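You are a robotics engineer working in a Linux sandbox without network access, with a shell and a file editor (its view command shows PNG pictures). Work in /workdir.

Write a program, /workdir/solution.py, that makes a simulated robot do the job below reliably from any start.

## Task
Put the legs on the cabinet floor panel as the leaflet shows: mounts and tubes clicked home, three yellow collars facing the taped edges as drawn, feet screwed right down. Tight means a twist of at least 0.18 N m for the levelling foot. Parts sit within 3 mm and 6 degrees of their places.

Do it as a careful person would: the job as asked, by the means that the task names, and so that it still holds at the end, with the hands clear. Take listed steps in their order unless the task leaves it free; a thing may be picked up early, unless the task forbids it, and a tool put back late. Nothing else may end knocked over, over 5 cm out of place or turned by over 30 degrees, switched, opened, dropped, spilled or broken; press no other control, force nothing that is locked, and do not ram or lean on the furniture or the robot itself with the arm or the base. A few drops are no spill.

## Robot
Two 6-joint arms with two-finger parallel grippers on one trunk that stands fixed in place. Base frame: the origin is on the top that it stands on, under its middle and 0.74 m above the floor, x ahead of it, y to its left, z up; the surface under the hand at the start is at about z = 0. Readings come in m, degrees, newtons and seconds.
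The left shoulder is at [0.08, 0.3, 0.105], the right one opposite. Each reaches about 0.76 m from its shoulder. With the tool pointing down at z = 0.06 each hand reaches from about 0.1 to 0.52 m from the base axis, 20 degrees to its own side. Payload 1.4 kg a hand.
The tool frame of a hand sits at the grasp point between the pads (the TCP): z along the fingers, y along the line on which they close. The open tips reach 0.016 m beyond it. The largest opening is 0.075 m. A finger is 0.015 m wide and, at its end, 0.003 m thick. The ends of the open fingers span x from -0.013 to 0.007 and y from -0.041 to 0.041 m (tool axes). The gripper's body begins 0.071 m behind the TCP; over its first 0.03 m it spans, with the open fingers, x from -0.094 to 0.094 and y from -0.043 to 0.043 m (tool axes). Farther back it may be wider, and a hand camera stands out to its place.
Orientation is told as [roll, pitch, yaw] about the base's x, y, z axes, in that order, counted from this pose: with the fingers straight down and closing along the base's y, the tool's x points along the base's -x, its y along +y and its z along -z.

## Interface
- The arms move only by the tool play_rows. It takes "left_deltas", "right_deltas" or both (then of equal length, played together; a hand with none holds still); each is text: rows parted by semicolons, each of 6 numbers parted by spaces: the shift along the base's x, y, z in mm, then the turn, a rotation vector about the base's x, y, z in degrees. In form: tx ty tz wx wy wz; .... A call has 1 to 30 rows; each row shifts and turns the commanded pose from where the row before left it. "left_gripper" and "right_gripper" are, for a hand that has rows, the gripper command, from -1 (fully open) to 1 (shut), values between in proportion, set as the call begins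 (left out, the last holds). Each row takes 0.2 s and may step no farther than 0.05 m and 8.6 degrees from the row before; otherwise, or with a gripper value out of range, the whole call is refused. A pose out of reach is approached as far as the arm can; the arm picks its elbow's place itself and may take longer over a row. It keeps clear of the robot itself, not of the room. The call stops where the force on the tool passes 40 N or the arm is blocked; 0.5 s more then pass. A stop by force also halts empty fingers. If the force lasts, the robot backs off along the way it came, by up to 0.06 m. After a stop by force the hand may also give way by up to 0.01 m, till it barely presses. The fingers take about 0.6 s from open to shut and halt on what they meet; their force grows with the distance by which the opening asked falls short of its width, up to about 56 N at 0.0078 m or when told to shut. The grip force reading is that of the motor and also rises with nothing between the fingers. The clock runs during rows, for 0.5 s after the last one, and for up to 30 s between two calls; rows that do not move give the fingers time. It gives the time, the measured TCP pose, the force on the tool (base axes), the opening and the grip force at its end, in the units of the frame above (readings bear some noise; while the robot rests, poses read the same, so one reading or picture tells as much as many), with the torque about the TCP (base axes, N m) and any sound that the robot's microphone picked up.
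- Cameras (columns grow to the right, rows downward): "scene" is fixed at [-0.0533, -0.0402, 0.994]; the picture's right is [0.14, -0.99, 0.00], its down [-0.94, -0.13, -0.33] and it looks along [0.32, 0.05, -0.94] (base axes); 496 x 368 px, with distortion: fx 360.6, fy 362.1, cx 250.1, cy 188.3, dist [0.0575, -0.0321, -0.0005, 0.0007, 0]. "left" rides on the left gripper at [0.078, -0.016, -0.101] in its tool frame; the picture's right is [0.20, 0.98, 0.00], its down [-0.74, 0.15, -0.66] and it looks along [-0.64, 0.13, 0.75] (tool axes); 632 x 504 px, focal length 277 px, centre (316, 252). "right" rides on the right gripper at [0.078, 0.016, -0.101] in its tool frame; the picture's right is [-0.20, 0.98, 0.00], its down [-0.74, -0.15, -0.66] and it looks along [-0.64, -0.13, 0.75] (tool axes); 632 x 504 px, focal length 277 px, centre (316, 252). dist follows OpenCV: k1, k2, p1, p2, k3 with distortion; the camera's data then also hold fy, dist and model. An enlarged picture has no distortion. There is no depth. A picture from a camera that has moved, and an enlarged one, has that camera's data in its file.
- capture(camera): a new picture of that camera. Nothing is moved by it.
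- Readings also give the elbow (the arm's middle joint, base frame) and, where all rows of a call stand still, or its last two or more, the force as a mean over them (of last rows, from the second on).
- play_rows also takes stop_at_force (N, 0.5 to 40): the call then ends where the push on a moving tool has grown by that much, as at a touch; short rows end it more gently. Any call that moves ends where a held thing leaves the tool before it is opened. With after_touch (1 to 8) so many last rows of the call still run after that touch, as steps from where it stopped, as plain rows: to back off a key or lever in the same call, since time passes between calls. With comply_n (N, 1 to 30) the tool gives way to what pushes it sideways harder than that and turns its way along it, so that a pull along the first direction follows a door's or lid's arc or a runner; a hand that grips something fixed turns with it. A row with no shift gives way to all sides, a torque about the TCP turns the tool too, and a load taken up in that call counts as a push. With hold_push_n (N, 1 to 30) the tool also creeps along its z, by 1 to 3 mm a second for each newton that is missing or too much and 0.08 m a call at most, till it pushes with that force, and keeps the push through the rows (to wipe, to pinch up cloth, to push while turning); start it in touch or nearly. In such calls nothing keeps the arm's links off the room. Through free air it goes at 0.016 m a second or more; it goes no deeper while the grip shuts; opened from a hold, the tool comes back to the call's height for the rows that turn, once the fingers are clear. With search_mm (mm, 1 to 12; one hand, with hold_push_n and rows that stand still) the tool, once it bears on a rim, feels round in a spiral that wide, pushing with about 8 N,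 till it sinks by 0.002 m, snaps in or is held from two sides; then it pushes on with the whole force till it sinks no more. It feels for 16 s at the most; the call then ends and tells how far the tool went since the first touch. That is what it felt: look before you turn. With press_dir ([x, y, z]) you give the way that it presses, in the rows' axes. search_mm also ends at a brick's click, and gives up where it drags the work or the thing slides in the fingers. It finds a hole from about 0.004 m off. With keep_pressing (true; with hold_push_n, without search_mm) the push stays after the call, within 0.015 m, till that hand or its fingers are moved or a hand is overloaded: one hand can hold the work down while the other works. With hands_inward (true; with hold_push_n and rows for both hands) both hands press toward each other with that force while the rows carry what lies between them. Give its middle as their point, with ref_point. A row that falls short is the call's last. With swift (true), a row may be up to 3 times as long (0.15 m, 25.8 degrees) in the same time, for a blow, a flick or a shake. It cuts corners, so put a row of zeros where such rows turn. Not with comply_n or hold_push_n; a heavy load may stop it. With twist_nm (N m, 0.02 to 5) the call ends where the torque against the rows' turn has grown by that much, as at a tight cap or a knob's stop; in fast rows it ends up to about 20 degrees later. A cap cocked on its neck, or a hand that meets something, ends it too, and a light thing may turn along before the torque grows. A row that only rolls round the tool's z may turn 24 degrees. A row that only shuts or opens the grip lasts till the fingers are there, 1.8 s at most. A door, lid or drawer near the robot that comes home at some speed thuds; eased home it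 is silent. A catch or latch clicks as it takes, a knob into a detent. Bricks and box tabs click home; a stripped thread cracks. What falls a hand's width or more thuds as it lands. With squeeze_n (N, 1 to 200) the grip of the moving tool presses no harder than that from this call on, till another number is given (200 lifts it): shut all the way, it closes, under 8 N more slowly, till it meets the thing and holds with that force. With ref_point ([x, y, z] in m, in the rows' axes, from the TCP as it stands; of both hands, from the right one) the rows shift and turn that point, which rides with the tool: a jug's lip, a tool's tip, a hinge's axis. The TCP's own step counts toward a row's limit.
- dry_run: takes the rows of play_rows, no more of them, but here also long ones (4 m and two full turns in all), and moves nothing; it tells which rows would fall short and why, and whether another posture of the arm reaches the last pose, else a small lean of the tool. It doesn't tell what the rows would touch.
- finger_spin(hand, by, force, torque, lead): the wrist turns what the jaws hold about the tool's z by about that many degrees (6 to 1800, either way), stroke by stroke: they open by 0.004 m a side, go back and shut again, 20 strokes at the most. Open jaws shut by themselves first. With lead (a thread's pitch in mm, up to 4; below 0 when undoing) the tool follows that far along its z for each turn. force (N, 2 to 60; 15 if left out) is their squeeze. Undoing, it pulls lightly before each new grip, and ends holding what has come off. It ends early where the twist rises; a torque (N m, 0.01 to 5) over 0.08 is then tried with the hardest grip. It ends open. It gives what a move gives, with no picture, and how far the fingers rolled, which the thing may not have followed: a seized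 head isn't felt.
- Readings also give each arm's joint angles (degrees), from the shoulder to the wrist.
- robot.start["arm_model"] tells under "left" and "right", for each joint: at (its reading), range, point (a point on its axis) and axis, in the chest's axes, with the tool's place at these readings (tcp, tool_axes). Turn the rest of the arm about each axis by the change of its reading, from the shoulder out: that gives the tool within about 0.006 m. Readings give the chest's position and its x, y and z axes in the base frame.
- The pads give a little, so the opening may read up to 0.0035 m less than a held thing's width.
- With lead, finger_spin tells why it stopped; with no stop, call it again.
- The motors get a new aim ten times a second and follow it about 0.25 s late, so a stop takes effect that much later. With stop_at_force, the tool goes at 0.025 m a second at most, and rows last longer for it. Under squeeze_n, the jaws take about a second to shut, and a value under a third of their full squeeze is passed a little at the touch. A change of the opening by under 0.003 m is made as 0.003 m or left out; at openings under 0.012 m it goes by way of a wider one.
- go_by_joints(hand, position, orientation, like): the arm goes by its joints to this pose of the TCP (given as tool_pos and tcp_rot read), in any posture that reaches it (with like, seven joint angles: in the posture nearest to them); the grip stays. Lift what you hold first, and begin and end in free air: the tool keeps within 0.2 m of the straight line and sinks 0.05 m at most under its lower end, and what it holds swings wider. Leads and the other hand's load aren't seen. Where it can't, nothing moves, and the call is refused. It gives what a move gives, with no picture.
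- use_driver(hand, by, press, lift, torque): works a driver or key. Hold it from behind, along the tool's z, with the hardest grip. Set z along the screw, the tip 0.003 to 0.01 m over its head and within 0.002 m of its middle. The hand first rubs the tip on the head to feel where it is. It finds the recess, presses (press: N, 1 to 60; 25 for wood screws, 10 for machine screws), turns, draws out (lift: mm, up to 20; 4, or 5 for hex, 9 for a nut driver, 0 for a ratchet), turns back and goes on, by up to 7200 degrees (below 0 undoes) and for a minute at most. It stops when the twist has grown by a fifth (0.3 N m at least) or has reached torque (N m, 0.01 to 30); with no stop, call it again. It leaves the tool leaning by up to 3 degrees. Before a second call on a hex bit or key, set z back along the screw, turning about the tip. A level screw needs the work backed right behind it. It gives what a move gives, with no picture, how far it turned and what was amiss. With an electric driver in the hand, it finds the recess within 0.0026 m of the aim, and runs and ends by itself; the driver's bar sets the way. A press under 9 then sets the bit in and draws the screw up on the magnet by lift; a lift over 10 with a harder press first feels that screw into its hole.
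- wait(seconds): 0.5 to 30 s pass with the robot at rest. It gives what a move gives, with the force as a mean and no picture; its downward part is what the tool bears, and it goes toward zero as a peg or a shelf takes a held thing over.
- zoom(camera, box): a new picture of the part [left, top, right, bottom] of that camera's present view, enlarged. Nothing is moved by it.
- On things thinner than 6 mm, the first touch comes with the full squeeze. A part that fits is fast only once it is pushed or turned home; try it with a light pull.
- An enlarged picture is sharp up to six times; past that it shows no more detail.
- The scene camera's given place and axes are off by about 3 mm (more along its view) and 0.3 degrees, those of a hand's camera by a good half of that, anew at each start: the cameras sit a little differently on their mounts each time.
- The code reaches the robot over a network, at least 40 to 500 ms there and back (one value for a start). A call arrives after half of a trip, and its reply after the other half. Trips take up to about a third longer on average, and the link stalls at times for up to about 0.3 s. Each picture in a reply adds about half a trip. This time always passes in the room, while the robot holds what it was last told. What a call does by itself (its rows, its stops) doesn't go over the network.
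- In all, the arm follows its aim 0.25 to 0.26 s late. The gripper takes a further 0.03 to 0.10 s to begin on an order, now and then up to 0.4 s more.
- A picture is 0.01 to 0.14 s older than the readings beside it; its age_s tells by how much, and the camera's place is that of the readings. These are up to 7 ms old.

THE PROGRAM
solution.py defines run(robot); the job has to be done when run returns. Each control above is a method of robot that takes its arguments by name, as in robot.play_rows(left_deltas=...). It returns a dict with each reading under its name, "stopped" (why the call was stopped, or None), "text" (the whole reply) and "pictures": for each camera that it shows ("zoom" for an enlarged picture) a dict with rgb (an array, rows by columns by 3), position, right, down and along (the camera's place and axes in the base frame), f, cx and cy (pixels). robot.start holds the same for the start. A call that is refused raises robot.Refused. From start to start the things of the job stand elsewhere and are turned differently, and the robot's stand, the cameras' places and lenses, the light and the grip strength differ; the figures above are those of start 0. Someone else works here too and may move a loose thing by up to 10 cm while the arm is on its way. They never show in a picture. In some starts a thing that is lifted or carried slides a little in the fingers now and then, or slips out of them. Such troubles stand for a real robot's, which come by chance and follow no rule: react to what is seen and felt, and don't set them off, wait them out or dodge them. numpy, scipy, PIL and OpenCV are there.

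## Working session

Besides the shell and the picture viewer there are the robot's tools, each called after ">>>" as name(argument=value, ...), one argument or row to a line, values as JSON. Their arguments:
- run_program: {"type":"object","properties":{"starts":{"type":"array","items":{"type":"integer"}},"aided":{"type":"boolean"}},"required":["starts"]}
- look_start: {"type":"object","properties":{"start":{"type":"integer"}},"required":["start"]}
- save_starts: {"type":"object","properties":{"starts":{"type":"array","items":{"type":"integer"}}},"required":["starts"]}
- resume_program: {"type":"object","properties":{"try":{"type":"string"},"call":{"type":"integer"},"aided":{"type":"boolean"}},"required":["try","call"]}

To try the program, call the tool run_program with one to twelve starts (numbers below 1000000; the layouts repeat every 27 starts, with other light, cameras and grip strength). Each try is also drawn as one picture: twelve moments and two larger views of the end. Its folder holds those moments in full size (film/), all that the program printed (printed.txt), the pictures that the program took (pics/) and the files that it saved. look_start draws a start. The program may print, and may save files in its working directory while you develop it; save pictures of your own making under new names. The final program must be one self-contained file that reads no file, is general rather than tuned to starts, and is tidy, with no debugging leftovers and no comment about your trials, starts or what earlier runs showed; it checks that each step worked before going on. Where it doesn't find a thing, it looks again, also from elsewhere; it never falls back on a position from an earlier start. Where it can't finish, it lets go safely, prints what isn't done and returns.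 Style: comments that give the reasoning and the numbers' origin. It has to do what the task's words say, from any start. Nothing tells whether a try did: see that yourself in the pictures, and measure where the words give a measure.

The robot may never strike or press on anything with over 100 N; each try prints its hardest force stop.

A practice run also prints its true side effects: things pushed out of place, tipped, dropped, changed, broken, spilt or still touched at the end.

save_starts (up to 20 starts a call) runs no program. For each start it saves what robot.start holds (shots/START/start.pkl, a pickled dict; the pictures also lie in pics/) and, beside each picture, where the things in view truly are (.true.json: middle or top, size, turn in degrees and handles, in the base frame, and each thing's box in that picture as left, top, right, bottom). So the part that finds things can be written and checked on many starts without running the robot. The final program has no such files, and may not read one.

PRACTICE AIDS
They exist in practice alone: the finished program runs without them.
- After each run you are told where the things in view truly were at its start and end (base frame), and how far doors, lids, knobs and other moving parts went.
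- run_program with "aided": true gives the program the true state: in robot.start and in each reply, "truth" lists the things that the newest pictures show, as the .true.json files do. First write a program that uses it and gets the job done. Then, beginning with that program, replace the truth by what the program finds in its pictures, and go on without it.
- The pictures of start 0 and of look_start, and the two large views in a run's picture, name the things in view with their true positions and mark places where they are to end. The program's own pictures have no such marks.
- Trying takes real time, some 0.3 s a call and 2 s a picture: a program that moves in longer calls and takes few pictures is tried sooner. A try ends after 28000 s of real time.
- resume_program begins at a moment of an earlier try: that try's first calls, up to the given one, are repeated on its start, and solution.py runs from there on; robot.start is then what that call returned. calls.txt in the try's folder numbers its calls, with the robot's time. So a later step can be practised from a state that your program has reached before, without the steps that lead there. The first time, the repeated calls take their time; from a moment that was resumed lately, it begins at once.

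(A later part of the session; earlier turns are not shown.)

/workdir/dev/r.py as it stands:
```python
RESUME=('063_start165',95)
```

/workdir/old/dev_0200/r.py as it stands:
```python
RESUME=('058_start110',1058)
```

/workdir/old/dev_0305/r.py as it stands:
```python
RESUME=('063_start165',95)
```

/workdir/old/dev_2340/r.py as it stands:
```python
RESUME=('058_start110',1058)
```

```bash
cd /workdir && sed -n 1600,2272p solution.py
```

```text
PANEL_LOOKS = [(0.1, 0, 0.2, 0, 12), (0.08, 0.06, 0.17, -35, 10), (0.02, 0.09, 0.19, -55, 25), (0, 0, 0.22, 0, 25),
               (0.03, -0.09, 0.19, 55, 25), (0.08, -0.06, 0.17, 35, 10), (0.12, 0, 0.15, 0, 0), (0.05, 0, 0.15, 0, 30)]
# Looks round the table (the TCP's azimuth, outward, and distance from the arm's stand; the tool's
# turn), chosen so that the cameras' fields cover each side twice. The second round is for when
# something is still missing, and asks less of a find.
SURVEY_ROUNDS = [(1.25, [(-75, 0.21, 60), (-30, 0.25, 60), (-15, 0.21, 60), (-15, 0.21, 0), (0, 0.21, -60)]),
                 (1.08, [(-30, 0.25, -90), (-30, 0.25, -60), (0, 0.25, -60), (-5, 0.38, 0), (-35, 0.4, 0),
                         (-15, 0.25, 30), (0, 0.21, 60)])]
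# Aims (mm, along and across the camera's view) for a part that is to drop in. The view is
# least sure along itself, and the chamfers take up a good millimetre. Each (0, 0) begins with a new look.
AIMS = [(0, 0), (1.5, 0), (-1.5, 0), (0, 0), (0, 1.5), (0, -1.5), (3, 0), (-3, 0),
        (0, 0), (2, 2), (-2, -2), (2, -2), (-2, 2)]
PITCH, THREAD = 0.003, 0.009    # the foot's thread is right-handed and three turns long
FREE_TURN = 1048    # degrees that a foot runs freely; it begins to bind at 1066 and stops at 1080
# 3 N sideways at a leg's top can lever its mount out of the catch, and a hard grip passes the
# wrist's friction on to it. So a foot is turned with a light squeeze (N), under a steadying push (N).
LIGHT, FIRM, STEADYING = 9, 18, 8    # pads carry a twist of about 0.04 N m for each newton of squeeze
MOST_STEPS, MOST_TROUBLES, MOST_REPEATS, MOST_PLANS = 90, 15, 4, 40    # the job takes about 30 steps
SWINGS = (20, 30, 40, 50, 60, 70)    # degrees to either side that a stroke on a foot may take


class Job:
    def __init__(self, robot):
        self.link = Link(robot)
        self.arms = [Arm(self.link, side, robot.start) for side in ("left", "right")]
        self.bench = Bench(flat_pose(0.32, 0.09, PANEL_TOP))    # only where the search begins: in both hands' reach
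        self.bench.clutter += TALLEST
        self.turned = [0.0] * 4    # the degrees by which each foot has been screwed in
        self.tight, self.aligned = set(), set()    # legs whose foot is tight, whose collar was seen to be right
        self.prepared, self.last_leg = False, 0
        self.stance = None    # (arm's side, tool pose) that is being gone for
        self.repeats = 0      # how often the present step has met with its last trouble
        self.doubts = set()   # what couldn't be put right, to be told at the end

    # Getting about

    def way(self, arm, goal, gap):
        points, lowest = hand_points(arm, max(arm.gap, gap or 0)), 0.17    # an empty hand passes over everything
        if arm.part:
            points = np.vstack([points, arm.hold(np.vstack(SHAPES[arm.part.kind])[::3])])
            lowest = min(arm.pose.p[2], goal.p[2])
        return self.bench.route(arm, goal, points, self.bench.posts(arm.part), lowest)

    def travel(self, arm, goal, gap=None):
        """Go up, across and down to a pose; the fingers take the gap on the way across."""
        route = self.way(arm, goal, gap)
        if route is None:
            raise Trouble("there is no clear way")
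        rise, across, fall = route
        arm.follow(rise)
        arm.follow(across, gap)
        if fall:
            arm.settle(arm.kin.true_pose(across[-1]), 0.004)
            arm.follow(fall)

    def park(self, arm):
        pose = tool_pose(PARKED * [1, arm.outward, 1], 8 * arm.outward, 22)
        if norm(arm.pose.p - pose.p) > 0.04:
            self.travel(arm, pose)

    def take_turn(self, arm):
        for other in self.arms:
            if other is not arm:
                self.park(other)

    def gets_to(self, arm, pose, rise):
        """Make room for an arm and ask the robot whether it can take a stance; if not, plans leave that out."""
        self.take_turn(arm)
        if arm.would_reach(pose, rise):
            return True
        self.bench.setbacks.append((arm.side, pose, 30.0))
        return False

    # Looking

    def visit(self, stations, most):
        """Take an empty hand to one (arm, pose) after another, so far as it can get there; yields the arm."""
        possible = ((arm, pose) for arm, pose in stations if not arm.part
                    and self.bench.has_room(arm, arm.within_reach(pose)) and self.way(arm, pose, FULL_GAP))
        for arm, pose in itertools.islice(possible, most):
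            self.take_turn(arm)
            self.travel(arm, pose, FULL_GAP)
            yield arm

    def over_panel(self, arm, back, aside, height, turn, lean):
        middle = self.bench.panel.p
        azimuth, farther = arm.azimuth(middle), 0.6 * max(norm((middle - arm.kin.base)[:2]) - 0.42, 0)
        return tool_pose(middle + about_z(azimuth) @ [-back - farther, aside, height - PANEL_TOP], azimuth + turn, lean)

    def look(self, arm, points=None):
        view = arm.look(points)
        view.hidden |= cover(view, [solid for other in self.arms if other is not arm for solid in other.links()], 3)
        return view

    def find_panel(self):
        """Find the bare panel, to some 0.02 m while the arms' errors are unknown."""
        for arm in self.visit([(arm, self.over_panel(arm, *look)) for arm in self.arms for look in PANEL_LOOKS], 12):
            view = self.look(arm)
            panel = panel_in(view, self.bench.panel)
            if panel is not None:
                self.bench.panel = panel
                return
        raise Trouble("the panel isn't to be seen")

    def find_panel_again(self):
        """Look for the panel, with all that is fitted to it, up to 0.12 m from where it was."""
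        bench = self.bench
        for arm in self.visit([(arm, self.over_panel(arm, *look)) for look in PANEL_LOOKS for arm in self.arms], 4):
            view = self.look(arm)
            fits = (panel_near(view, bench.pieces(), bench.panel, reach) for reach in (0.006, 0.12))
            pose, share, _ = best_of(fits, 0.7)
            if share > 0.55:
                bench.panel = flat_pose(*pose.p[:2], PANEL_TOP, pose.yaw)
                return

    def calibrate(self, arm):
        """Learn an arm's errors from pictures of the panel's holes; returns those pictures.

        The left arm comes first and fixes the frame that all else is measured in."""
        bench, taken, shots = self.bench, [], []

        def add_shot(view, q, direction, reach):
            view.pose = arm.kin.correction(q, direction) * view.given * arm.kin.camera_seat()
            match = match_holes(view, bench.panel, reach)
            if match:
                shots.append((q, direction, view.given, *match))

        self.take_turn(arm)
        for pose in filter(None, (bench.roomy(arm, self.over_panel(arm, *look)) for look in PANEL_LOOKS)):
            arm.follow(arm.between(arm.posture(), arm.within_reach(pose)))
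            taken.append((self.look(arm), arm.q, arm.direction))
            add_shot(*taken[-1], 0.06)
            if len(shots) == 1:
                arm.kin.calibrate(shots)
                arm.note(arm.reply)
        # With the errors roughly known, the holes are found in the pictures that failed at first.
        for _ in range(2):
            if shots:
                arm.kin.calibrate(shots)
            if arm.side == "left":
                panel = arm.kin.anchor() * bench.panel
                bench.panel = flat_pose(*panel.p[:2], PANEL_TOP, panel.yaw)
            shots.clear()
            for shot in taken:
                add_shot(*shot, 0.03)
        arm.note(arm.reply)
        if len(shots) < 4:
            raise Trouble(f"the {arm.side} camera doesn't make out the holes")
        return [view for view, _, _ in taken]

    def survey(self, views=()):
        """Find the loose parts and map what else is on the table."""
        bench, views, known = self.bench, list(views), self.bench.loose if self.prepared else None
        wanted, fitted = [kind for kind in HANDLING for _ in bench.open_legs(kind)], solids_of(bench.fitted_parts())
        for least, looks in SURVEY_ROUNDS:
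            for arm in self.arms:
                self.take_turn(arm)
                for azimuth, distance, turn in looks:
                    point = arm.kin.base * [1, 1, 0] + about_z(azimuth * arm.outward) @ [distance, 0, 0.19]
                    pose = tool_pose(point, (azimuth + turn) * arm.outward, 0)
                    self.travel(arm, bench.roomy(arm, pose) or pose, FULL_GAP)
                    views.append(self.look(arm))
            bench.edge = max(bench.edge, table_edge(views))
            bench.loose = loose_parts(views, wanted, bench.panel, fitted, known, least)
            if len(bench.loose) == len(wanted):
                break
        bench.clutter = clutter_heights(views, solids_of(bench.loose) + [bench.panel(PANEL_SHAPE)])

    def sight_panel(self, arm, leg):
        """The panel's pose as this hand sees it near a leg, and the picture.

        What is left of the arm's errors goes into this pose, and so cancels in the next short move."""
        bench, view = self.bench, self.look(arm)
        others, seat = solids_of(bench.loose), bench.seat("mount", leg)
        for spread in (2.0, 5.0):
            freedom = freedom_about(bench.panel, seat, (spread, spread, 1), (0.15, 0.15, 0.4 * spread))
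            pose, share, length = fit_outline([view], bench.pieces(), bench.panel, freedom, others, (0, 1, 5), 0.0003)
            if share > 0.5 and length > 0.15:
                bench.panel = flat_pose(*pose.p[:2], PANEL_TOP, pose.yaw)
                return pose, view
        raise Moved("the panel isn't where it was")

    def sight_held(self, arm):
        """Measure how the part lies in the fingers; it may have slid."""
        part = arm.part
        view = self.look(arm, np.vstack(part.solids()))
        # Against a background of its own colour a part has no edge.
        alike = solids_of(other for other in self.bench.fitted_parts() + self.bench.loose
                          if other is not part and COLOURS[other.kind] == COLOURS[part.kind])

        def fit(spread, sweep):
            freedom = freedom_about(part.pose, arm.pose, (spread, 1.2, spread), (0.7, 1.7 * spread, 0))
            freedom[5] = np.r_[0, 0, 0, part.pose.R[:, 2] * np.radians(2 * spread)]
            return fit_outline([view], part.pieces(), part.pose, freedom, alike, sweep)

        rows = (0, 2, 4, 5) if part.kind == "collar" else (0, 1, 2, 4)
        pose, share, _ = best_of(map(fit, (1.5, 1.5, 3, 4.5), ((), rows, rows, rows)), 0.9)
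        if share < 0.4:
            raise Trouble(f"the {part.kind} can't be made out in the fingers")
        if share > 0.8 and not part.fallen:    # the part's axis marks the middle between the pads
            beside = (arm.pose.inv() * pose)([0, 0, HANDLING[part.kind].grasp])[1]
            arm.kin.jaws = arm.kin.jaws.shifted([0, 0.5 * np.clip(beside, -0.003, 0.003), 0])
            arm.note(arm.reply)
        part.pose, arm.hold = pose, arm.pose.inv() * pose

    def sight_loose(self, arm, part):
        """Measure a part from close by, and see that the others are still in their places."""
        bench, view = self.bench, self.look(arm)
        everything = bench.loose + bench.fitted_parts()
        others = solids_of(other for other in everything if other is not part)
        freedom = freedom_about(part.pose, part.ground(), (3.5, 3.5, 1.5), (0.3, 2 if part.fallen else 0.3, 5))
        pose, share, length = best_of((fit_outline([view], part.pieces(), part.pose, freedom, others, sweep, 0.0002)
                                       for sweep in ((0, 1, 5), (), (0, 1))), 0.9)
        if share < 0.45 or length < 0.05 or is_gone(view, Part(part.kind, pose), others):
            bench.loose.remove(part)
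            raise Moved(f"a {part.kind} isn't where it was")
        part.pose = pose
        if self.repeats > 1:    # the check below is misled if looking round keeps finding the part that it misses
            return
        for other in bench.loose:
            if other is not part and is_gone(view, other, solids_of(rest for rest in everything if rest is not other)):
                bench.loose.remove(other)
                raise Moved(f"a {other.kind} isn't where it was")

    # Handling

    def pick(self, arm, part, grasp):
        """Take a loose part that the hand hovers over."""
        for _ in range(3):
            arm.settle((part.pose * grasp).raised(HOVER), 0.003)
            before = part.pose
            self.sight_loose(arm, part)
            if norm(part.pose.p - before.p) < 0.006:
                break
        target = part.pose * grasp
        arm.settle(target.raised(HOVER - 0.008), 0.0015)
        arm.line(target, 0.008)
        arm.settle(target, 0.0012, 3)
        # The fingers centre it between them.
        hold = arm.pose.inv() * part.pose
        arm.grip(0)
        if not -0.004 < arm.gap - HANDLING[part.kind].width < (0.018 if part.fallen else 0.004):
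            raise Trouble(f"the fingers missed a {part.kind}")
        arm.part, arm.hold = part, hold.shifted([0, -hold(grasp.p)[1], 0])
        # Lifted straight up beside the arm's base plate, a part would catch on it and pivot in the fingers.
        beside = (part.pose.p - arm.kin.base) * [1, 1, 0]
        away = beside - np.clip(beside, -BASE_PLATE, BASE_PLATE)
        if 0 < norm(away) < 0.042:
            arm.shift(0.009 * away / norm(away) + 0.005 * UP)

    def let_go(self, arm):
        opening, arm.part = opening_for(arm.part), None
        arm.grip(opening)

    def set_down(self, arm, pose):
        """Set the held part on the table or the panel. One that was fallen has to be looked for afterwards."""
        part, self.stance = arm.part, (arm.side, pose * arm.hold.inv())
        self.travel(arm, (pose * arm.hold.inv()).raised(0.025))
        self.sight_held(arm)
        arm.settle((pose * arm.hold.inv()).raised(0.004), 0.0015)
        arm.sink(0.008)
        self.let_go(arm)
        if part.fallen:
            self.bench.loose.remove(part)
        else:
            part.pose = flat_pose(*part.pose.p[:2], pose.p[2], part.pose.yaw)

    def insert(self, arm, leg, goal):
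        """Lower the held part into its place until it bears; returns how high (m) it stands above home."""
        part, place = arm.part, self.bench.panel.inv() * goal
        entry, self.stance = HANDLING[part.kind].entry, (arm.side, goal * arm.hold.inv())
        self.travel(arm, (goal * arm.hold.inv()).raised(entry + 0.02))
        for aim in AIMS:
            if aim == (0, 0):
                arm.settle((goal * arm.hold.inv()).raised(entry + 0.012), 0.002)
                self.sight_held(arm)
                goal = self.sight_panel(arm, leg)[0] * place
            aside = about_z(heading(arm.pose.R[:, 1]) - 90) @ np.r_[aim, 0] / 1000
            arm.settle((goal * arm.hold.inv()).shifted(aside).raised(entry + 0.003), 0.0008, 5)
< truncated lines 280-361 >
...     raise Trouble(f"a fitted {kind} isn't in its place")
        target = seen * self.bench.pose_of(kind, leg) * grasp
        arm.settle(target.raised(0.024), 0.0015)
        arm.line(target, 0.008)
        return arm, grasp, swing

    def take_hold(self, arm, kind, leg, grasp, squeeze=200):
        """Shut the fingers on a fitted part without pushing it sideways; returns a point on its axis.

        The picture is taken in the very posture of the grip, where the arm's errors cancel best."""
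        pose = self.sight_fitted(arm, kind, leg)[0] * self.bench.pose_of(kind, leg) * grasp
        arm.settle(pose, 0.0025, 6, off_centre=0.0005)
        arm.grip(0, squeeze)
        if abs(arm.gap - HANDLING[kind].width) > 0.004:
            raise Trouble(f"the fingers missed a fitted {kind}")
        return pose.p

    def grip_foot(self, arm, leg, grasp, turn):
        """Turn the open fingers round a foot by some degrees from a grasp, grip it there and steady the leg."""
        grasp = flat_pose(0, 0, 0, turn) * grasp
        start = self.bench.pose_of("foot", leg) * grasp
        arm.orbit(arm.pose.p, wrap(start.yaw - arm.pose.yaw), arm.pose.p[2] - start.p[2])
        axis = self.take_hold(arm, "foot", leg, grasp, LIGHT if self.turned[leg] < FREE_TURN else FIRM)
        arm.bear(axis, STEADYING)
        return axis

    def turn_foot(self, arm, leg, axis, degrees, **options):
        """Screw a gripped foot in (or out, below 0); False if twist_nm ended it."""
        bench, yaw = self.bench, arm.pose.yaw
        free = arm.orbit(axis, -degrees, PITCH * degrees / 360, **options)
        turned = wrap(yaw - arm.pose.yaw - degrees) + degrees
        self.turned[leg] = max(self.turned[leg] + turned, 0.0)
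        bench.fitted[leg]["foot"] = Pose().raised(np.clip(bench.height("foot", leg) - PITCH * turned / 360, 0, THREAD))
        return free

    def release_foot(self, arm):
        """Open as the push is taken off: sooner the hand would drop, later the leg would stand unsteadied."""
        arm.bear(arm.pose.p, 0.0, HANDLING["foot"].opening)

    def nearly_down(self, leg):
        """Whether, by the count of its turns, a foot is about to bind."""
        return FREE_TURN <= self.turned[leg] < FREE_TURN + 55

    def stroke(self, arm, leg, axis, room):
        """Turn a gripped foot by up to room degrees; True once it is tight.

        A stop by twist takes the steadying push off with a jerk, so the turns are counted and the
        last of them made in small steps. The stop only guards against a wrong count."""
        start, left = self.turned[leg], FREE_TURN - self.turned[leg]
        degrees = min(left + 5, room) if left > 0 else room
        if not self.nearly_down(leg) and not self.turn_foot(arm, leg, axis, degrees, twist_nm=0.24):
            room -= self.turned[leg] - start
            start = self.turned[leg] = FREE_TURN + 5
            arm.bear(axis, STEADYING)
        # The wrist adds 0.17 N m for each degree that the foot doesn't follow. Binding takes 0.3 N m
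        # and the joints' friction up to 0.15, so a reading of 0.42 is well over the 0.18 asked for.
        for _ in range(50):
            if not self.nearly_down(leg) or self.turned[leg] - start > room + 3:
                break
            self.turn_foot(arm, leg, axis, 1.3, squeeze_n=FIRM)
            # One reading may be 0.1 N m off, so a high one is taken again at rest.
            if arm.torque[2] > 0.42 and arm.play([STILL]) and arm.torque[2] > 0.38:
                return True
        return False

    def screw(self, leg):
        """Screw a foot down by strokes round its axis, and tighten it."""
        arm, grasp, swing = self.reach_round("foot", leg, SWINGS)
        for _ in range(900 // swing):    # five turns
            tight = self.stroke(arm, leg, self.grip_foot(arm, leg, grasp, swing), 2 * swing)
            self.release_foot(arm)
            if self.link.clicks < self.clicks_due():
                self.bench.setbacks.append((*self.stance, 5.0))
                return
            if tight:
                self.sight_fitted(arm, "foot", leg)
                if self.bench.height("foot", leg) < 0.0025:
                    self.tight.add(leg)
                    if len(self.tight) == 4:    # work on one leg may have nudged another's collar
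                        self.aligned.clear()
                    return
                break
        self.unscrew(leg)
        raise Trouble("a foot didn't go right down")

    def unscrew(self, leg):
        """Screw a foot out and stand it on the table."""
        bench = self.bench
        arm, grasp, swing = self.reach_round("foot", leg, SWINGS)
        self.tight.discard(leg)
        if self.turned[leg] < 30:    # it won't turn back from the very start of its thread
            self.turn_foot(arm, leg, self.grip_foot(arm, leg, grasp, swing), 2 * swing, twist_nm=0.24)
            self.release_foot(arm)
        # Half a turn more than it went in makes sure that the thread is free.
        for _ in range(int((self.turned[leg] + 180) / (2 * swing)) + 1):
            self.turn_foot(arm, leg, self.grip_foot(arm, leg, grasp, -swing), -2 * swing, twist_nm=0.9)
            self.release_foot(arm)
        # Drawn out while it turns, it doesn't drag the leg along.
        axis = self.grip_foot(arm, leg, grasp, -swing)
        foot = Part("foot", arm.pose * (flat_pose(0, 0, 0, -swing) * grasp).inv())
        arm.bear(axis, 0.0)
        arm.hold = arm.pose.inv() * foot.pose
        arm.orbit(axis, 2 * swing, -0.024)
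        arm.part, foot.pose = foot, arm.pose * arm.hold
        del bench.fitted[leg]["foot"]
        bench.loose.append(foot)
        self.put_back(arm)

    def press_leg(self, leg):
        """Press a leg home again. Through a foot the catch doesn't take, so that comes off first."""
        fitted = self.bench.fitted[leg]
        if "foot" in fitted:
            self.unscrew(leg)
        kind = "tube" if "tube" in fitted else "mount"
        arm, grasp, _ = self.reach_round(kind, leg)
        arm.press(self.take_hold(arm, kind, leg, grasp), lambda: self.link.clicks >= self.clicks_due())
        arm.grip(HANDLING[kind].opening)
        for name in fitted:
            fitted[name] = Pose(R=fitted[name].R)

    def secure(self):
        """Press legs until as many catches have been heard to take as there are."""
        for leg in sorted(range(4), key=lambda leg: (leg != self.last_leg, "foot" in self.bench.fitted[leg])):
            if self.link.clicks < self.clicks_due() and self.bench.fitted[leg]:
                self.press_leg(leg)
        if self.link.clicks < self.clicks_due():
            self.doubts.add("a mount or tube wasn't heard to click home")
        self.link.clicks = self.clicks_due()

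    def collar_error(self, leg):
        """Look at a collar from up to three sides; the degrees by which it is turned from its place.

        Its plate shows that best, to about a degree, when it is seen 40 degrees aslant."""
        bench, errors = self.bench, []
        seat = bench.seat("collar", leg)

        def effort(arm, side):
            return norm(seat.p - arm.kin.base) + abs(wrap(arm.azimuth(seat.p) - seat.yaw - 40 * side)) / 200

        stations = [(arm, tool_pose(seat.p * [1, 1, 0] + about_z(azimuth) @ [-0.03, 0, 0.18], azimuth, 20))
                    for arm, side in sorted(itertools.product(self.arms, (1, -1)), key=lambda pair: effort(*pair))
                    for azimuth in seat.yaw + side * np.array([40, 25, 55])]
        for arm in self.visit(stations, 3 + 2 * self.repeats):
            _, share, error = self.sight_fitted(arm, "collar", leg)
            if share > 0.55:
                errors.append(error)
                if abs(errors[0]) < 2:
                    break
        if not errors:
            raise Trouble("a fitted collar can't be made out")
        return sorted(errors, key=abs)[(len(errors) - 1) // 2]

    def align(self, leg):
        """See that a collar is down and faces its edge, and set it right if it doesn't.

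        Of the 6 degrees allowed, 2 go to the measurement; less still before the foot is in the way."""
        bench, error = self.bench, self.collar_error(leg)
        bench.fitted[leg]["collar"] = flat_pose(0, 0, bench.height("collar", leg), error)
        if abs(error) < (4 if "foot" in bench.fitted[leg] else 3) and bench.height("collar", leg) < 0.002:
            self.aligned.add(leg)
            return
        if "foot" in bench.fitted[leg]:
            self.unscrew(leg)
        arm, grasp, _ = self.reach_round("collar", leg)
        axis, turn = self.take_hold(arm, "collar", leg, grasp, 20), -np.clip(error, -30, 30)
        arm.press(axis, lambda: arm.force[2] > 5)
        arm.orbit(axis, turn)
        arm.grip(HANDLING["collar"].opening)
        bench.fitted[leg]["collar"] = flat_pose(0, 0, 0, error + turn)

    # The order of the work

    def carry(self, kind):
        """Fit a part of a kind, or else bring one to where it can be fitted from."""
        for _ in range(MOST_PLANS):
            move = self.bench.next_move(self.arms, kind)
            if move is None or (self.gets_to(move.arm, move.part.pose * move.grasp, HOVER)
                                and self.gets_to(move.arm, move.goal * move.grasp, HANDLING[kind].entry + 0.012)):
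                break
            move = None
        if move is None:
            raise Trouble(f"there is no {kind} within reach")
        self.stance = (move.arm.side, move.part.pose * move.grasp)
        self.travel(move.arm, self.stance[1].raised(HOVER), opening_for(move.part))
        if self.link.clicks < self.clicks_due():    # a catch let go as the hand left it, and that comes first
            return
        self.pick(move.arm, move.part, move.grasp)
        if move.leg is None:
            self.set_down(move.arm, move.goal)
        else:
            self.fit(move.arm, move.leg, move.goal)
        if move.part.fallen:
            self.survey()

    def wanting(self):
        """What is still to be done, in the leaflet's order: (what is wrong, the remedy, its arguments)."""
        bench = self.bench
        jobs = [("a catch is open", self.secure, ())] if self.link.clicks < self.clicks_due() else []
        for kind in HANDLING:
            if kind == "foot":
                jobs += [("a foot isn't tight", self.screw, (leg,)) for leg in range(4)
                         if "foot" in bench.fitted[leg] and leg not in self.tight]
                jobs += [("a collar isn't checked", self.align, (leg,)) for leg in COLLAR_YAWS
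                         if "collar" in bench.fitted[leg] and leg not in self.aligned]
            jobs += [(f"a {kind} isn't fitted", self.carry, (kind,)) for _ in bench.open_legs(kind)]
        return jobs

    def put_back(self, arm):
        """Set the held part down as it lay before, wherever that is easiest."""
        part, bench = arm.part, self.bench
        self.take_turn(arm)
        points, posts = hand_points(arm, opening_for(part)), bench.posts(part)
        poses = bench.resting_poses(part, part.lie)
        if not poses:
            raise Trouble(f"there is no room for a {part.kind}")
        tools = [pose * arm.hold.inv() for pose in poses]
        costs = [bench.stance_cost(arm, tool, 0.025, points, posts) + bench.regret(arm, tool) for tool in tools]
        self.set_down(arm, poses[int(np.argmin(costs))])

    def free_hands(self):
        for arm in self.arms:
            arm.bear(arm.pose.p, 0.0)
            if arm.part and arm.gap < HANDLING[arm.part.kind].width - 0.012:
                self.bench.loose.remove(arm.part)
                arm.part = None
            if not arm.part:
                arm.grip(arm.opening)
            self.park(arm)

    def recover(self):
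        """Free the hands and look the table over again."""
        self.free_hands()
        self.find_panel_again()
        for arm in self.arms:
            if arm.part:
                self.put_back(arm)
        self.survey()

    def prepare(self):
        """Find the panel, learn the arms' errors from it, and find the parts."""
        for arm in self.arms:
            arm.kin.errors = arm.kin.ERROR_MEAN.copy()
            arm.note(arm.reply)
            if norm(arm.read.p - arm.kin.home.p) < 0.02:    # the hands start low among the parts
                arm.line(tool_pose(arm.pose.p + [-0.03, 0, 0.06], 0, 15))
            self.park(arm)
        self.find_panel()
        views = [view for arm in self.arms for view in self.calibrate(arm)]
        panel = self.bench.panel
        self.find_panel_again()
        if norm(self.bench.panel.p - panel.p) > 0.004:
            raise Trouble("the panel was moved")
        self.bench.panel = panel
        self.survey(views)
        self.prepared = True

    def work(self):
        """Take the next wanting step until none is left; after a trouble, look again first."""
        shaken, troubles = False, []
        for _ in range(MOST_STEPS):
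            self.stance = None
            try:
                if not self.prepared:
                    self.prepare()
                elif shaken:
                    self.recover()
                shaken = False
                if not self.wanting():
                    return
                _, remedy, arguments = self.wanting()[0]
                self.bench.worked_out.clear()
                remedy(*arguments)
                self.repeats = 0
            except Trouble as trouble:
                print(f"Looking again: {trouble}.")
                if self.stance and not isinstance(trouble, Moved):
                    self.bench.setbacks.append((*self.stance, 15.0))
                shaken = True
                troubles.append((str(trouble), len(self.wanting())))
                self.repeats = troubles.count(troubles[-1])
                if len(troubles) > MOST_TROUBLES or self.repeats > MOST_REPEATS:
                    return

    def finish(self):
        """Put down what is held, take the hands clear and tell how the job stands."""
        for arm in self.arms:
            for _ in range(2):
                with contextlib.suppress(Trouble):
                    if arm.part:
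                        self.put_back(arm)
            with contextlib.suppress(Trouble):
                if arm.part:    # no good place was found for it, so it goes onto whatever is below
                    arm.sink(0.25)
            with contextlib.suppress(Trouble):
                if arm.part:
                    self.let_go(arm)
                else:
                    arm.grip(arm.opening)
            with contextlib.suppress(Trouble):
                self.park(arm)
        faults = sorted(self.doubts | {fault for fault, _, _ in self.wanting()})
        if faults:
            print(f"Not done: {'; '.join(faults)}.")
        else:
            print("Done: four legs are clicked home, with their collars and tight feet.")


def run(robot):
    job = Job(robot)
    try:
        job.work()
    finally:
        job.finish()
```

```bash
cd /workdir && grep -v play_rows runs/066_start201/calls.txt | awk '$2>1200' | awk '{printf "%s@%d:%s  ", $1, $2, substr($4,1,3)} END{print ""}' | fold -w 220; cat rs.sh; cat bx.sh
```

```text
738@1207:cap  744@1223:cap  751@1240:cap  759@1258:cap  766@1274:cap  794@1313:cap  807@1329:cap  811@1334:cap  812@1338:dry  813@1339:dry  817@1345:cap  828@1361:zoo  829@1361:cap  836@1370:dry  837@1370:dry  841@1374:c
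ap  845@1380:cap  851@1395:cap  857@1411:cap  865@1426:cap  872@1442:cap  878@1457:cap  885@1472:cap  892@1488:cap  900@1505:cap  907@1522:cap  914@1537:cap  953@1585:dry  954@1585:dry  958@1591:cap  962@1597:cap  973@16
17:cap  980@1634:cap  987@1650:cap  997@1669:cap  1004@1685:cap  1011@1702:cap  1018@1718:cap  1025@1735:cap  1032@1751:cap  1039@1767:cap  1048@1786:cap  1057@1808:zoo  1061@1814:dry  1065@1823:cap  1068@1826:cap  1080@
1842:cap  1081@1846:dry  1082@1846:dry  1088@1856:cap  1102@1876:zoo  1103@1877:cap  1109@1884:dry  1110@1884:dry  1114@1889:cap  1118@1894:cap  1125@1910:cap  1132@1925:cap  1139@1940:cap  1150@1961:cap  1157@1976:cap  
1165@1993:cap  1171@2007:cap  1178@2022:cap  1188@2042:cap  1195@2057:cap  1231@2103:dry  1232@2103:dry  1236@2108:cap  1240@2115:cap  1251@2136:cap  1258@2153:cap  1265@2170:cap  1272@2188:cap  1282@2209:cap  1289@2225:
cap  1299@2246:cap  1310@2268:cap  1322@2291:cap  1329@2309:cap  1341@2335:zoo  1346@2343:dry  1350@2350:cap  1353@2353:cap  1362@2365:cap  1364@2367:cap  1366@2370:cap  1367@2374:dry  1368@2374:dry  1375@2384:cap  1383@
2398:cap  1385@2402:cap  1387@2405:cap  1389@2407:cap  1391@2410:cap  1393@2413:cap  1396@2421:cap  1398@2424:cap  1400@2426:cap  1402@2429:cap  1404@2433:cap  1406@2443:dry  1407@2443:dry  1412@2453:cap  1425@2472:zoo  
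1426@2472:cap  1437@2485:dry  1438@2485:dry  1442@2490:cap  1446@2496:cap  1452@2508:dry  1453@2509:dry  1457@2514:cap  1462@2520:cap  1470@2534:cap  1476@2546:cap  1482@2558:cap  1492@2574:cap  1498@2585:cap  1506@2602:
zoo  1514@2613:dry  1518@2620:cap  1521@2623:cap  1532@2638:cap  1534@2640:cap  1536@2643:cap  1537@2645:dry  1540@2650:cap  1543@2653:cap  1552@2666:cap  1553@2669:dry  1554@2669:dry  1558@2676:cap  1567@2690:zoo  1568@
2691:cap  1578@2702:dry  1579@2703:dry  1583@2708:cap  1587@2713:cap  1595@2727:cap  1603@2740:cap  1609@2753:cap  1616@2766:cap  1623@2779:cap  1629@2791:cap  1635@2804:cap  1643@2817:cap  1649@2829:cap  1658@2843:cap  
1664@2855:cap  1672@2869:cap  1679@2882:cap  1688@2897:cap  1697@2912:cap  1704@2924:cap  1716@2942:cap  1743@2976:cap  1758@2994:cap  1762@2998:cap  1763@3000:dry  1764@3000:dry  1768@3007:cap  1777@3023:zoo  1778@3023:
cap  1786@3033:dry  1787@3033:dry  1791@3037:cap  1795@3043:cap  1802@3059:cap  1809@3074:cap  1816@3090:cap  1825@3108:cap  1833@3124:cap  1840@3140:cap  1847@3156:cap  1854@3172:cap  1862@3189:cap  1869@3205:cap  1914@
3259:cap  1920@3271:cap  1924@3280:cap  1929@3287:cap  
echo "RESUME=('$1',$2)" > dev/r.py; shift; shift; sh bx.sh dev/r.py "$@"
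cat dev/[a-j]_*.py dev/x_dev.py "$@" > solution.py
```

```bash
cd /workdir && sed -n 636,905p solution.py; for d in runs/065_* runs/066_*; do echo -n "$d: "; tail -1 $d/calls.txt; done; sed -n 945,956p runs/066_start201/calls.txt
```

```text
STILL = np.zeros(6)
FULL_GAP = 0.075
# Joint stiffness (N m a radian), measured by pressing the shut fingers on the panel.
STIFFNESS = np.array([80.0, 80.0, 80.0, 10.0, 10.0, 10.0])
# Balls round the left hand that the robot keeps off its own body, fitted to what dry_run allows:
# the middle (x, y, z) and how far it stays from the upper arm, the stand and the base plate.
HAND_BALLS = np.array([[74, -17, -102, 55, 79, 55], [83, -20, -184, 80, 109, 75],    # the camera and its stalk
                       [3, -61, -58, 51, 74, 44], [1, 61, -55, 51, 74, 44],          # the fingers' roots
                       [-63, -40, -63, 73, 97, 66], [-48, 43, -59, 68, 92, 56],      # the body
                       [-29, -2, -15, 96, 99, 76]]) / 1000                           # the tips


def row_of(twist):
    return " ".join(f"{value:.3f}" for value in np.r_[1000 * twist[:3], np.degrees(twist[3:])])


class Trouble(Exception):
    """A step didn't go as planned."""


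class Moved(Trouble):
    """Something isn't where it was last seen."""


class Link:
    """Passes calls on to the robot and counts the catches that are heard to take and to let go."""

    def __init__(self, robot):
        self.robot, self.clicks = robot, 0

    def call(self, control, **arguments):
        try:
            reply = getattr(self.robot, control)(**arguments)
        except self.robot.Refused as refusal:
            raise Trouble(f"{control} was refused: {refusal}") from refusal
        heard = re.findall(r"[a-z]+", str(reply.get("heard", "")))
        self.clicks += heard.count("snap") - heard.count("pop")
        return reply


class Arm:
    """One arm. Its pose is the true one as far as known: the reading with the learnt errors."""

    def __init__(self, link, side, start):
        self.link, self.side = link, side
        self.outward = 1 if side == "left" else -1
        self.kin = Kinematics(start["arm_model"][side], np.array(start["chest position"]))
        self.q = np.radians(start[side + "_joint angles"])[JOINTS]
        self.direction = np.zeros(6)      # the side of its backlash that each joint lies on
        self.part = self.hold = None      # the part in the fingers, and its pose in the tool's frame
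        self.wound = 0.0                  # the force (N) with which it is commanded to bear down
        self.opening = FULL_GAP           # the gap at which the fingers last stood open
        self.note(start)
        self.lens = View(start["pictures"][side])
        self.lens_place = self.read.inv() * self.lens.given

    def note(self, reply):
        self.reply = reply
        q = np.radians(reply[self.side + "_joint angles"])[JOINTS]
        self.direction = np.clip(self.direction + (q - self.q) / np.radians(0.15), -1, 1)
        self.q = q
        turn = Rotation.from_euler("xyz", reply[self.side + "_tcp_rot"], degrees=True).as_matrix()
        self.read = Pose(reply[self.side + "_tool_pos"], turn @ TOOL_DOWN)
        self.fix = self.kin.correction(q, self.direction)
        self.pose = self.fix * self.read * self.kin.jaws
        self.force = np.array(reply[self.side + "_contact_force"])
        self.torque = np.array(reply[self.side + "_ft_torque"])
        self.gap = reply[self.side + "_finger_gap"]
        if self.part:
            self.part.pose = self.pose * self.hold

    def posture(self):
        q = self.kin.inverse(self.read)
        return self.q if q is None else q

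    def play(self, twists, gap=None, **options):
        """Play twists as rows, cut to the allowed 0.05 m and 8.6 degrees; False if twist_nm ended them."""
        rows = []
        for twist in twists:
            pieces = int(max(norm(twist[:3]) / 0.045, norm(twist[3:]) / 0.14)) + 1
            rows += [row_of(twist / pieces)] * pieces
        if gap is not None:
            options[self.side + "_gripper"] = float(np.clip(1 - 2 * gap / FULL_GAP, -1, 1))
            self.opening = gap or self.opening
        for first in range(0, len(rows), 30):
            options[self.side + "_deltas"] = ";".join(rows[first:first + 30])
            self.note(self.link.call("play_rows", **options))
            stopped = self.reply.get("stopped")
            if stopped:    # the robot then takes the measured pose as the commanded one
                self.wound = 0.0
            if stopped and "twist_nm" in options and "torque" in stopped:
                return False
            if stopped:
                raise Trouble(stopped)
        return True

    def grip(self, gap, squeeze=200):
        self.play([STILL], gap, squeeze_n=squeeze)

    def twists_through(self, postures):
        poses = [self.kin.forward(q)[0] for q in postures]
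        return [a.twist_to(b) for a, b in zip(poses, poses[1:])]

    def follow(self, postures, gap=None):
        """Go through joint postures. Rows are relative, so the arm's present sag is carried along."""
        if postures:
            self.play(self.twists_through([self.posture()] + postures) + [STILL], gap)

    def would_reach(self, pose, rise):
        """Whether the robot, which keeps clear of itself, would come down on a pose from rise (m) above it."""
        stops = [self.posture(), self.within_reach(pose.raised(rise + 0.06)),
                 self.kin.solve(pose.raised(rise)), self.kin.solve(pose)]
        if any(q is None for q in stops):
            return False
        # Twelve rows only lead there; it is the last three that have to be reached.
        path = stops[:1] + [q for a, b, count in zip(stops, stops[1:], (12, 3, 2))
                            for q in np.linspace(a, b, count + 1)[1:]]
        reply = self.link.call("dry_run", **{self.side + "_deltas": ";".join(map(row_of, self.twists_through(path)))})
        short = re.search(r"fall short: row ([\d, ]+)", reply["text"])
        return not short or max(map(int, re.findall(r"\d+", short[1]))) < 15

    def line(self, pose, step=0.012):
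        """Go straight to a pose that is near."""
        end = self.kin.solve(pose)
        if self.kin.margin(end) < -1:
            raise Trouble("a pose is out of reach")
        # The reading's error changes along the way, but over a short line it changes evenly.
        whole = self.read.twist_to(self.kin.correction(end, self.direction).inv() * pose * self.kin.jaws.inv())
        count = int(max(norm(whole[:3]) / step, norm(whole[3:]) / 0.08)) + 1
        self.play([whole / count] * count + [STILL])

    def miss(self, pose):
        """How far (m) the tool is from a pose; a turn counts as at 0.1 m from the TCP."""
        twist = self.pose.twist_to(pose)
        return max(norm(twist[:3]), 0.1 * norm(twist[3:]))

    def settle(self, pose, tolerance=0.001, tries=4, off_centre=1.0):
        """Friction leaves each move about 1 mm off, so correct until it happens to be close.

        off_centre (m) is a limit of its own along the line on which the fingers close."""
        for attempt in range(tries + 3):    # the last three only if it is still far off
            if self.miss(pose) < tolerance and abs((pose.p - self.pose.p) @ pose.R[:, 1]) < off_centre:
                break
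            if attempt >= tries and self.miss(pose) < tolerance + 0.003:
                break
            self.line(pose)
            if norm(self.force) > 12:    # more than the joints' friction
                break
        if self.miss(pose) > tolerance + 0.004:
            raise Trouble(f"the {self.side} hand is held up {1000 * self.miss(pose):.0f} mm short")

    def shift(self, vector):
        rows = int(norm(vector) / 0.004) + 1
        self.play([np.r_[vector / rows, 0, 0, 0]] * rows + [STILL])

    def sink(self, most, lowest=0.0, drift=0.0):
        """Go down until the tool bears on something or is at the lowest height; returns the length commanded.

        The first step is the longest, since friction swallows some 5 mm of it. From the third on,
        when a part is past its rim, each step also goes aside by drift."""
        done, step = 0.0, 0.009
        while done < most + 0.01 and self.pose.p[2] > lowest:
            before = self.pose.p[2]
            self.shift(drift * (done > 0.012) - step * UP)
            done += step
            stalled = done > 0.01 and step > 0.004 and before - self.pose.p[2] < 0.0015
            if self.force[2] > (2 if stalled else 4.5):    # friction alone reads up to about 4 N
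                break
            step = 0.0025 if lowest else 0.005
        return done

    def bearing(self, q, point, force):
        """What to command so that, at posture q, the tool bears straight down at a point.

        Soft joints would tip the tool and let it skid, so each joint is commanded past its
        place by just what the force will bend it back."""
        lever = point - self.kin.true_pose(q).p
        return q + force * self.kin.jacobian(q).T @ np.r_[-UP, np.cross(lever, -UP)] / STIFFNESS

    def bear(self, point, force, gap=None):
        """Change the force with which the tool bears down at a point."""
        q, forces = self.posture(), np.linspace(self.wound, force, int(abs(force - self.wound) / 7) + 3)
        self.wound = force
        self.play(self.twists_through([self.bearing(q, point, each) for each in forces]) + [STILL], gap)

    def strength(self, q, point, wanted):
        """How much of a wanted force (N) the arm can bear down with at posture q.

        The robot counts an arm as blocked once its command lies 0.15 m from where it is."""
        for force in range(wanted, 0, -4):
            aim = self.bearing(q, point, force)
            beyond = norm(self.kin.forward(aim)[0].p - point)
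            if self.kin.margin(aim) > 0 and beyond < 0.15 and self.own_clearance(aim) > 0:
                return force
        return 0

    def press(self, point, done):
        """Press at a point, ever harder, until done(), nearly at the 40 N stop, or as hard as the arm can."""
        with contextlib.suppress(Trouble):
            while not done() and self.force[2] < 35 and self.wound < 55:
                self.bear(point, self.wound + np.clip((37 - self.force[2]) / 3, 1.5, 8))
                if "out of reach" in self.reply["text"]:
                    break
        # It stays bearing a little: a pull would undo the catch.
        self.bear(point, np.clip(self.wound - self.force[2] + 4, 0, self.wound))
        self.wound = 0.0

    def orbit(self, point, degrees, drop=0.0, **options):
        """Turn the tool about the upright through a point, bearing down as before; False if twist_nm ended it."""
        shares = np.linspace(0, 1, int(abs(degrees) / 7) + 2)
        postures = [self.kin.solve(self.pose.turned_about(point, about_z(degrees * share)).raised(-drop * share))
                    for share in shares]
        if min(map(self.kin.margin, postures)) < -1:
            raise Trouble("a turn is out of reach")
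        aims = [self.bearing(q, point, self.wound) for q in postures]
        return self.play(self.twists_through(aims) + [STILL], **options)

    def azimuth(self, point):
        return heading(np.asarray(point) - self.kin.base)

    def own_clearance(self, q):
        """How far (m) a posture is from those at which the robot stops short of its own body."""
        tool, _, at = self.kin.forward(q)
        balls = tool(HAND_BALLS[:, :3] * [1, self.outward, 1])
        upper, lifted = (at[2] - at[1]) / norm(at[2] - at[1]), balls - at[1]
        standing = np.abs(balls - self.kin.base * [1, 1, 0])
        gaps = np.array([lifted - upper * np.maximum(lifted @ upper, 0)[:, None],
                         np.maximum(standing - [0, 0, 0.081], 0),
                         np.maximum(standing - [0.016, 0.09, 0.021], 0)])
        return (np.linalg.norm(gaps, axis=2) - HAND_BALLS[:, 3:].T).min()

    def within_reach(self, pose, margin=4.0):
        """The posture for a pose, with as little extra lean away from the shoulder as it takes."""
        across = about_z(self.azimuth(pose.p))[:, 1]
        for extra in range(0, 61, 3):
            leaning = pose.turned_about(pose.p, rot(-across * np.radians(extra)))
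            if self.kin.margin(self.kin.inverse(leaning)) > margin - 6:
                q = self.kin.solve(leaning)
                if self.kin.margin(q) > margin:
                    return q
        return None

    def between(self, start, end):
        """Postures from start to end, evenly by the joints, in steps of 5 degrees or 25 mm."""
        if end is None:
            raise Trouble("a pose is out of reach")
        distance = norm(self.kin.forward(start)[0].p - self.kin.forward(end)[0].p)
        count = int(max(np.degrees(np.abs(end - start).max()) / 5, distance / 0.025)) + 1
        return [start + (end - start) * (i + 1) / count for i in range(count)]

    def look(self, points=None):
        """A picture from the hand's camera, enlarged round the points if any are given."""
        # The pose that comes with a picture strays by up to 1 mm from the hand's reading. The
        # reading is used instead, so that what is seen is measured exactly from the fingers.
        given = self.read * self.lens_place
        self.lens.pose = self.fix * given * self.kin.camera_seat()
        view = View(self.link.call("capture", camera=self.side)["pictures"][self.side] if points is None
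                    else self.link.call("zoom", camera=self.side, box=self.lens.box_round(points))["pictures"]["zoom"])
        view.given, view.pose = given, self.lens.pose
        view.hidden = cover(view, self.hand(), 3)
        return view

    def hand(self):
        return [self.pose(solid) for solid in hand_solids(self.gap + 0.001)]

    def links(self):
        """Rough solids round the whole arm, which is 0.1 m thick at most, to mask it in pictures."""
        at = self.fix(self.kin.forward(self.q)[2])
        joints = [self.kin.base * [1, 1, 0], at[1], at[2], at[3], at[4], self.pose([-0.04, 0, -0.11]),
runs/065_start20: 1035 1638.5 s play_rows
runs/065_start21: 1113 1975.6 s play_rows
runs/065_start22: 1226 1958.2 s play_rows
runs/065_start23: 1141 1772.8 s play_rows
runs/065_start24: 1007 1557.6 s play_rows
runs/065_start25: 1012 1649.9 s play_rows
runs/065_start26: 1048 1938.2 s play_rows
runs/066_start189: 1116 1901.3 s play_rows
runs/066_start192: 1108 1810.6 s play_rows
runs/066_start194: 1029 2114.2 s play_rows
runs/066_start196: 1048 1657.3 s play_rows
runs/066_start199: 1092 1920.1 s play_rows
runs/066_start201: 1932 3293.1 s play_rows
runs/066_start203: 1147 1949.7 s play_rows
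runs/066_start205: 1097 1800.7 s play_rows
runs/066_start207: 1116 2155.8 s play_rows
runs/066_start212: 1094 1769.1 s play_rows
945 1576.1 s play_rows
946 1577.2 s play_rows
947 1578.3 s play_rows
948 1579.4 s play_rows
949 1580.5 s play_rows
950 1581.6 s play_rows
951 1582.5 s play_rows
952 1584.0 s play_rows
953 1585.2 s dry_run
954 1585.4 s dry_run
955 1587.2 s play_rows
956 1589.9 s play_rows
```

```bash
cd /workdir && cat > solution.py <<'EOF'
def run(robot):
    s = robot.start
    print({k: s.get(k) for k in ("time", "heard", "stopped", "left_contact_force", "left_ft_torque", "left_finger_gap", "left_tool_pos")})
EOF
```

```text
(no output)
```

>>> resume_program(
  try="066_start201",
  call=951,
)

```text
start 201: the program ran to its end; ended at 1583 s after 0 calls; force stops 0; side effects: legs foot3 is still touched; picture: runs/067_start201/film.png
truly, at the start (base frame, m): cabinet floor panel middle [0.302, 0.138, 0.009], turned -92.0 degrees; plinth collar middle [0.489, 0.236, 0.012], turned -93.0 degrees; plinth collar middle [0.392, 0.32, 0.012], turned -124.0 degrees; plinth collar middle [0.431, 0.429, 0.012], turned 32.0 degrees; leg mount middle [0.194, 0.351, 0.018], turned -99.0 degrees; leg tube middle [0.37, -0.047, 0.052], turned -93.0 degrees; levelling foot middle [0.217, -0.046, 0.021], turned -95.0 degrees; leg tube middle [0.377, -0.149, 0.052], turned -106.0 degrees; levelling foot middle [0.166, -0.126, 0.021], turned -78.0 degrees; leg mount middle [0.297, 0.35, 0.018], turned -112.0 degrees; leg tube middle [0.494, -0.058, 0.052], turned -104.0 degrees; levelling foot middle [0.295, -0.046, 0.021], turned -97.0 degrees; leg mount middle [0.32, 0.453, 0.018], turned -100.0 degrees; leg tube middle [0.478, -0.169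, 0.052], turned -72.0 degrees; levelling foot middle [0.282, -0.148, 0.021], turned -65.0 degrees; black hob breaker middle [0.345, -0.314, 0.037], turned -90.0 degrees
truly, at the end (base frame, m): cabinet floor panel middle [0.302, 0.138, 0.009], turned -92.0 degrees; plinth collar middle [0.388, 0.037, 0.096], turned -2.0 degrees; plinth collar middle [0.211, 0.234, 0.096], turned -94.0 degrees; plinth collar middle [0.206, 0.05, 0.096], turned -93.0 degrees; leg mount middle [0.394, 0.227, 0.027], turned 179.0 degrees; leg tube middle [0.218, 0.233, 0.074], turned -58.0 degrees; levelling foot middle [0.212, 0.049, 0.121], turned -122.0 degrees; leg mount middle [0.218, 0.233, 0.027], turned -94.0 degrees; leg tube middle [0.394, 0.227, 0.074], turned -80.0 degrees; levelling foot middle [0.394, 0.227, 0.121], turned -19.0 degrees; leg mount middle [0.212, 0.049, 0.027], turned 179.0 degrees; leg tube middle [0.388, 0.043, 0.074], turned -92.0 degrees; leg mount middle [0.388, 0.043, 0.027], turned 88.0 degrees; leg tube middle [0.212, 0.049, 0.074], turned -22.0 degrees; levelling foot middle [0.282, -0.148, 0.021], turned -65.0 degrees; blanking module middle [0.23, -0.314, 0.033], turned -90.0 degrees
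{'time': 1582.5, 'heard': None, 'stopped': None, 'left_contact_force': [-0.7, -2.1, 5.3], 'left_ft_torque': [0.04, -0.16, 0.42], 'left_finger_gap': 0.0524, 'left_tool_pos': [0.219, 0.2329, 0.1353]}
```

```bash
cd /workdir && sh bx.sh && cat dev/x_dev.py | head -120
```

```text
import pickle,time,traceback,copy
LOG=open('log.txt','w')
np.set_printoptions(precision=2,suppress=True,linewidth=250)
def log(*a,when=True): when and print(*[round(float(x),4) if isinstance(x,np.floating) else x for x in a],file=LOG,flush=True)
SAVED=[]; CALLS=[0]; POINTS=[]; RESUME=None
def save(name,view,fits=(),**k):
    name=f'{CALLS[0]}{name}'
    if view is None: SAVED.append(dict(name=name,**k)); return
    SAVED.append(dict(name=name,jpg=cv2.imencode('.png',view.rgb)[1],hid=cv2.imencode('.png',view.hidden)[1],f=view.f,cx=view.centre[0],cy=view.centre[1],p=view.pose.p,R=view.pose.R,gp=view.given.p,gR=view.given.R,fits=[(s,P.p,P.R) for s,P in fits],**k))
def save_all(name,views):
    for i,v in enumerate(views): save(f'{name}{i}',v)
def plain(x):
    if isinstance(x,(Pose,Part,Bench,Kinematics,Arm,View,Job,Link)): return ('@',type(x).__name__,{k:plain(v) for k,v in vars(x).items() if k not in('robot','link','worked_out','reply','shades','masks')})
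    if isinstance(x,list): return [plain(v) for v in x]
    if isinstance(x,tuple): return tuple(plain(v) for v in x)
    if isinstance(x,dict): return {k:plain(v) for k,v in x.items()}
    return copy.copy(x)
def unplain(x):
    if isinstance(x,tuple) and len(x)==3 and isinstance(x[0],str) and x[0]=='@':
        o=object.__new__(globals()[x[1]]); vars(o).update({k:unplain(v) for k,v in x[2].items()}); return o
    if isinstance(x,list): return [unplain(v) for v in x]
    if isinstance(x,tuple): return tuple(unplain(v) for v in x)
    if isinstance(x,dict): return {k:unplain(v) for k,v in x.items()}
    return x
def checkpoint(job):
    log('@',CALLS[0],'cpu',round(time.process_time()),'real',round(time.time()-T0)); s=plain(job)
    for a in s[2]['arms']: a[2]['lens'][2]['rgb']=None; a[2]['lens'][2]['hidden']=None
    s[2]['bench'][2]['clutter']=s[2]['bench'][2]['clutter'].astype(np.float16)
    POINTS.append((CALLS[0],s,job.link.clicks)); pickle.dump(POINTS,open('points.pkl','wb'))
TRUE={}
def truth_log(truth):
    for t in truth:
        if 'panel' in t['name']: TRUE['panel']=flat_pose(*t['centre'][:2],0,t['yaw']+90)
    if 'panel' not in TRUE: return
    for t in truth:
        if t['name'] in('leg mount','leg tube','plinth collar','levelling foot'):
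            P=TRUE['panel'].inv()*flat_pose(*t['centre'],t['yaw']+90)
            if 'collar' in t['name']: P=P.shifted(P.R[:,0]*.0067)
            for leg,at in enumerate(LEG_PLACES):
                if norm((P.p-at)[:2])<.004 and 'foot' not in t['name']:
                    now=np.r_[1000*(P.p-at),P.yaw]; k=(t['name'],leg)
                    if k not in TRUE or abs(wrap(now[3]-TRUE[k][3]))>.5: TRUE[k]=now; log('        true',CALLS[0],*k,now)
class Counting:
    def __init__(s,r): s.r=r; s.start=r.start; s.Refused=r.Refused
    def __getattr__(s,n):
        def f(**k):
            r=getattr(s.r,n)(**k); CALLS[0]+=1
            if r.get('truth'): truth_log(r['truth'])
            for key in r:
                if key=='stopped' and r[key] or not(key.startswith(('left_','right_','chest')) or key in('taken','stopped','text','time','stops so far','pictures','truth','arm_model') or 'joints allow' in key or 'times; it' in key or 'stopped in row' in key or 'in reach' in key): log('   !',CALLS[0],key[:150],':',str(r[key])[:200])
            return r
        return f
T0=time.time(); plain_run=run
def run(robot):
    robot=Counting(robot)
    try:
        if RESUME is None: return plain_run(robot)
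        n,s,clicks=[p for p in pickle.load(open(f'/workdir/runs/{RESUME[0]}/points.pkl','rb')) if p[0]==RESUME[1]][-1]
        job=unplain(s); job.link=Link(robot); job.link.clicks=clicks; [vars(job.bench).setdefault(*kv) for kv in dict(setbacks=[],edge=.4,worked_out={}).items()]; [vars(job).setdefault(*kv) for kv in dict(repeats=0,prepared=True,aligned=set(),doubts=set(),turned=[0.]*4,last_leg=0).items()]; CALLS[0]=n
        for a in job.arms:
            if a.part: a.part=min(job.bench.loose,key=lambda p:norm(p.pose.p-a.part.pose.p))
        for a in job.arms: a.link=job.link; vars(a.kin).setdefault('jaws',Pose()); a.wound=0.; vars(a).setdefault('opening',.075); a.note(robot.wait(seconds=.5))
        resumed(job)
    except Exception: log(traceback.format_exc())
    finally: pickle.dump(SAVED,open('views.pkl','wb')); log('end',CALLS[0],'cpu',round(time.process_time()),'real',round(time.time()-T0))
def resumed(job): job.work(); job.finish()
```

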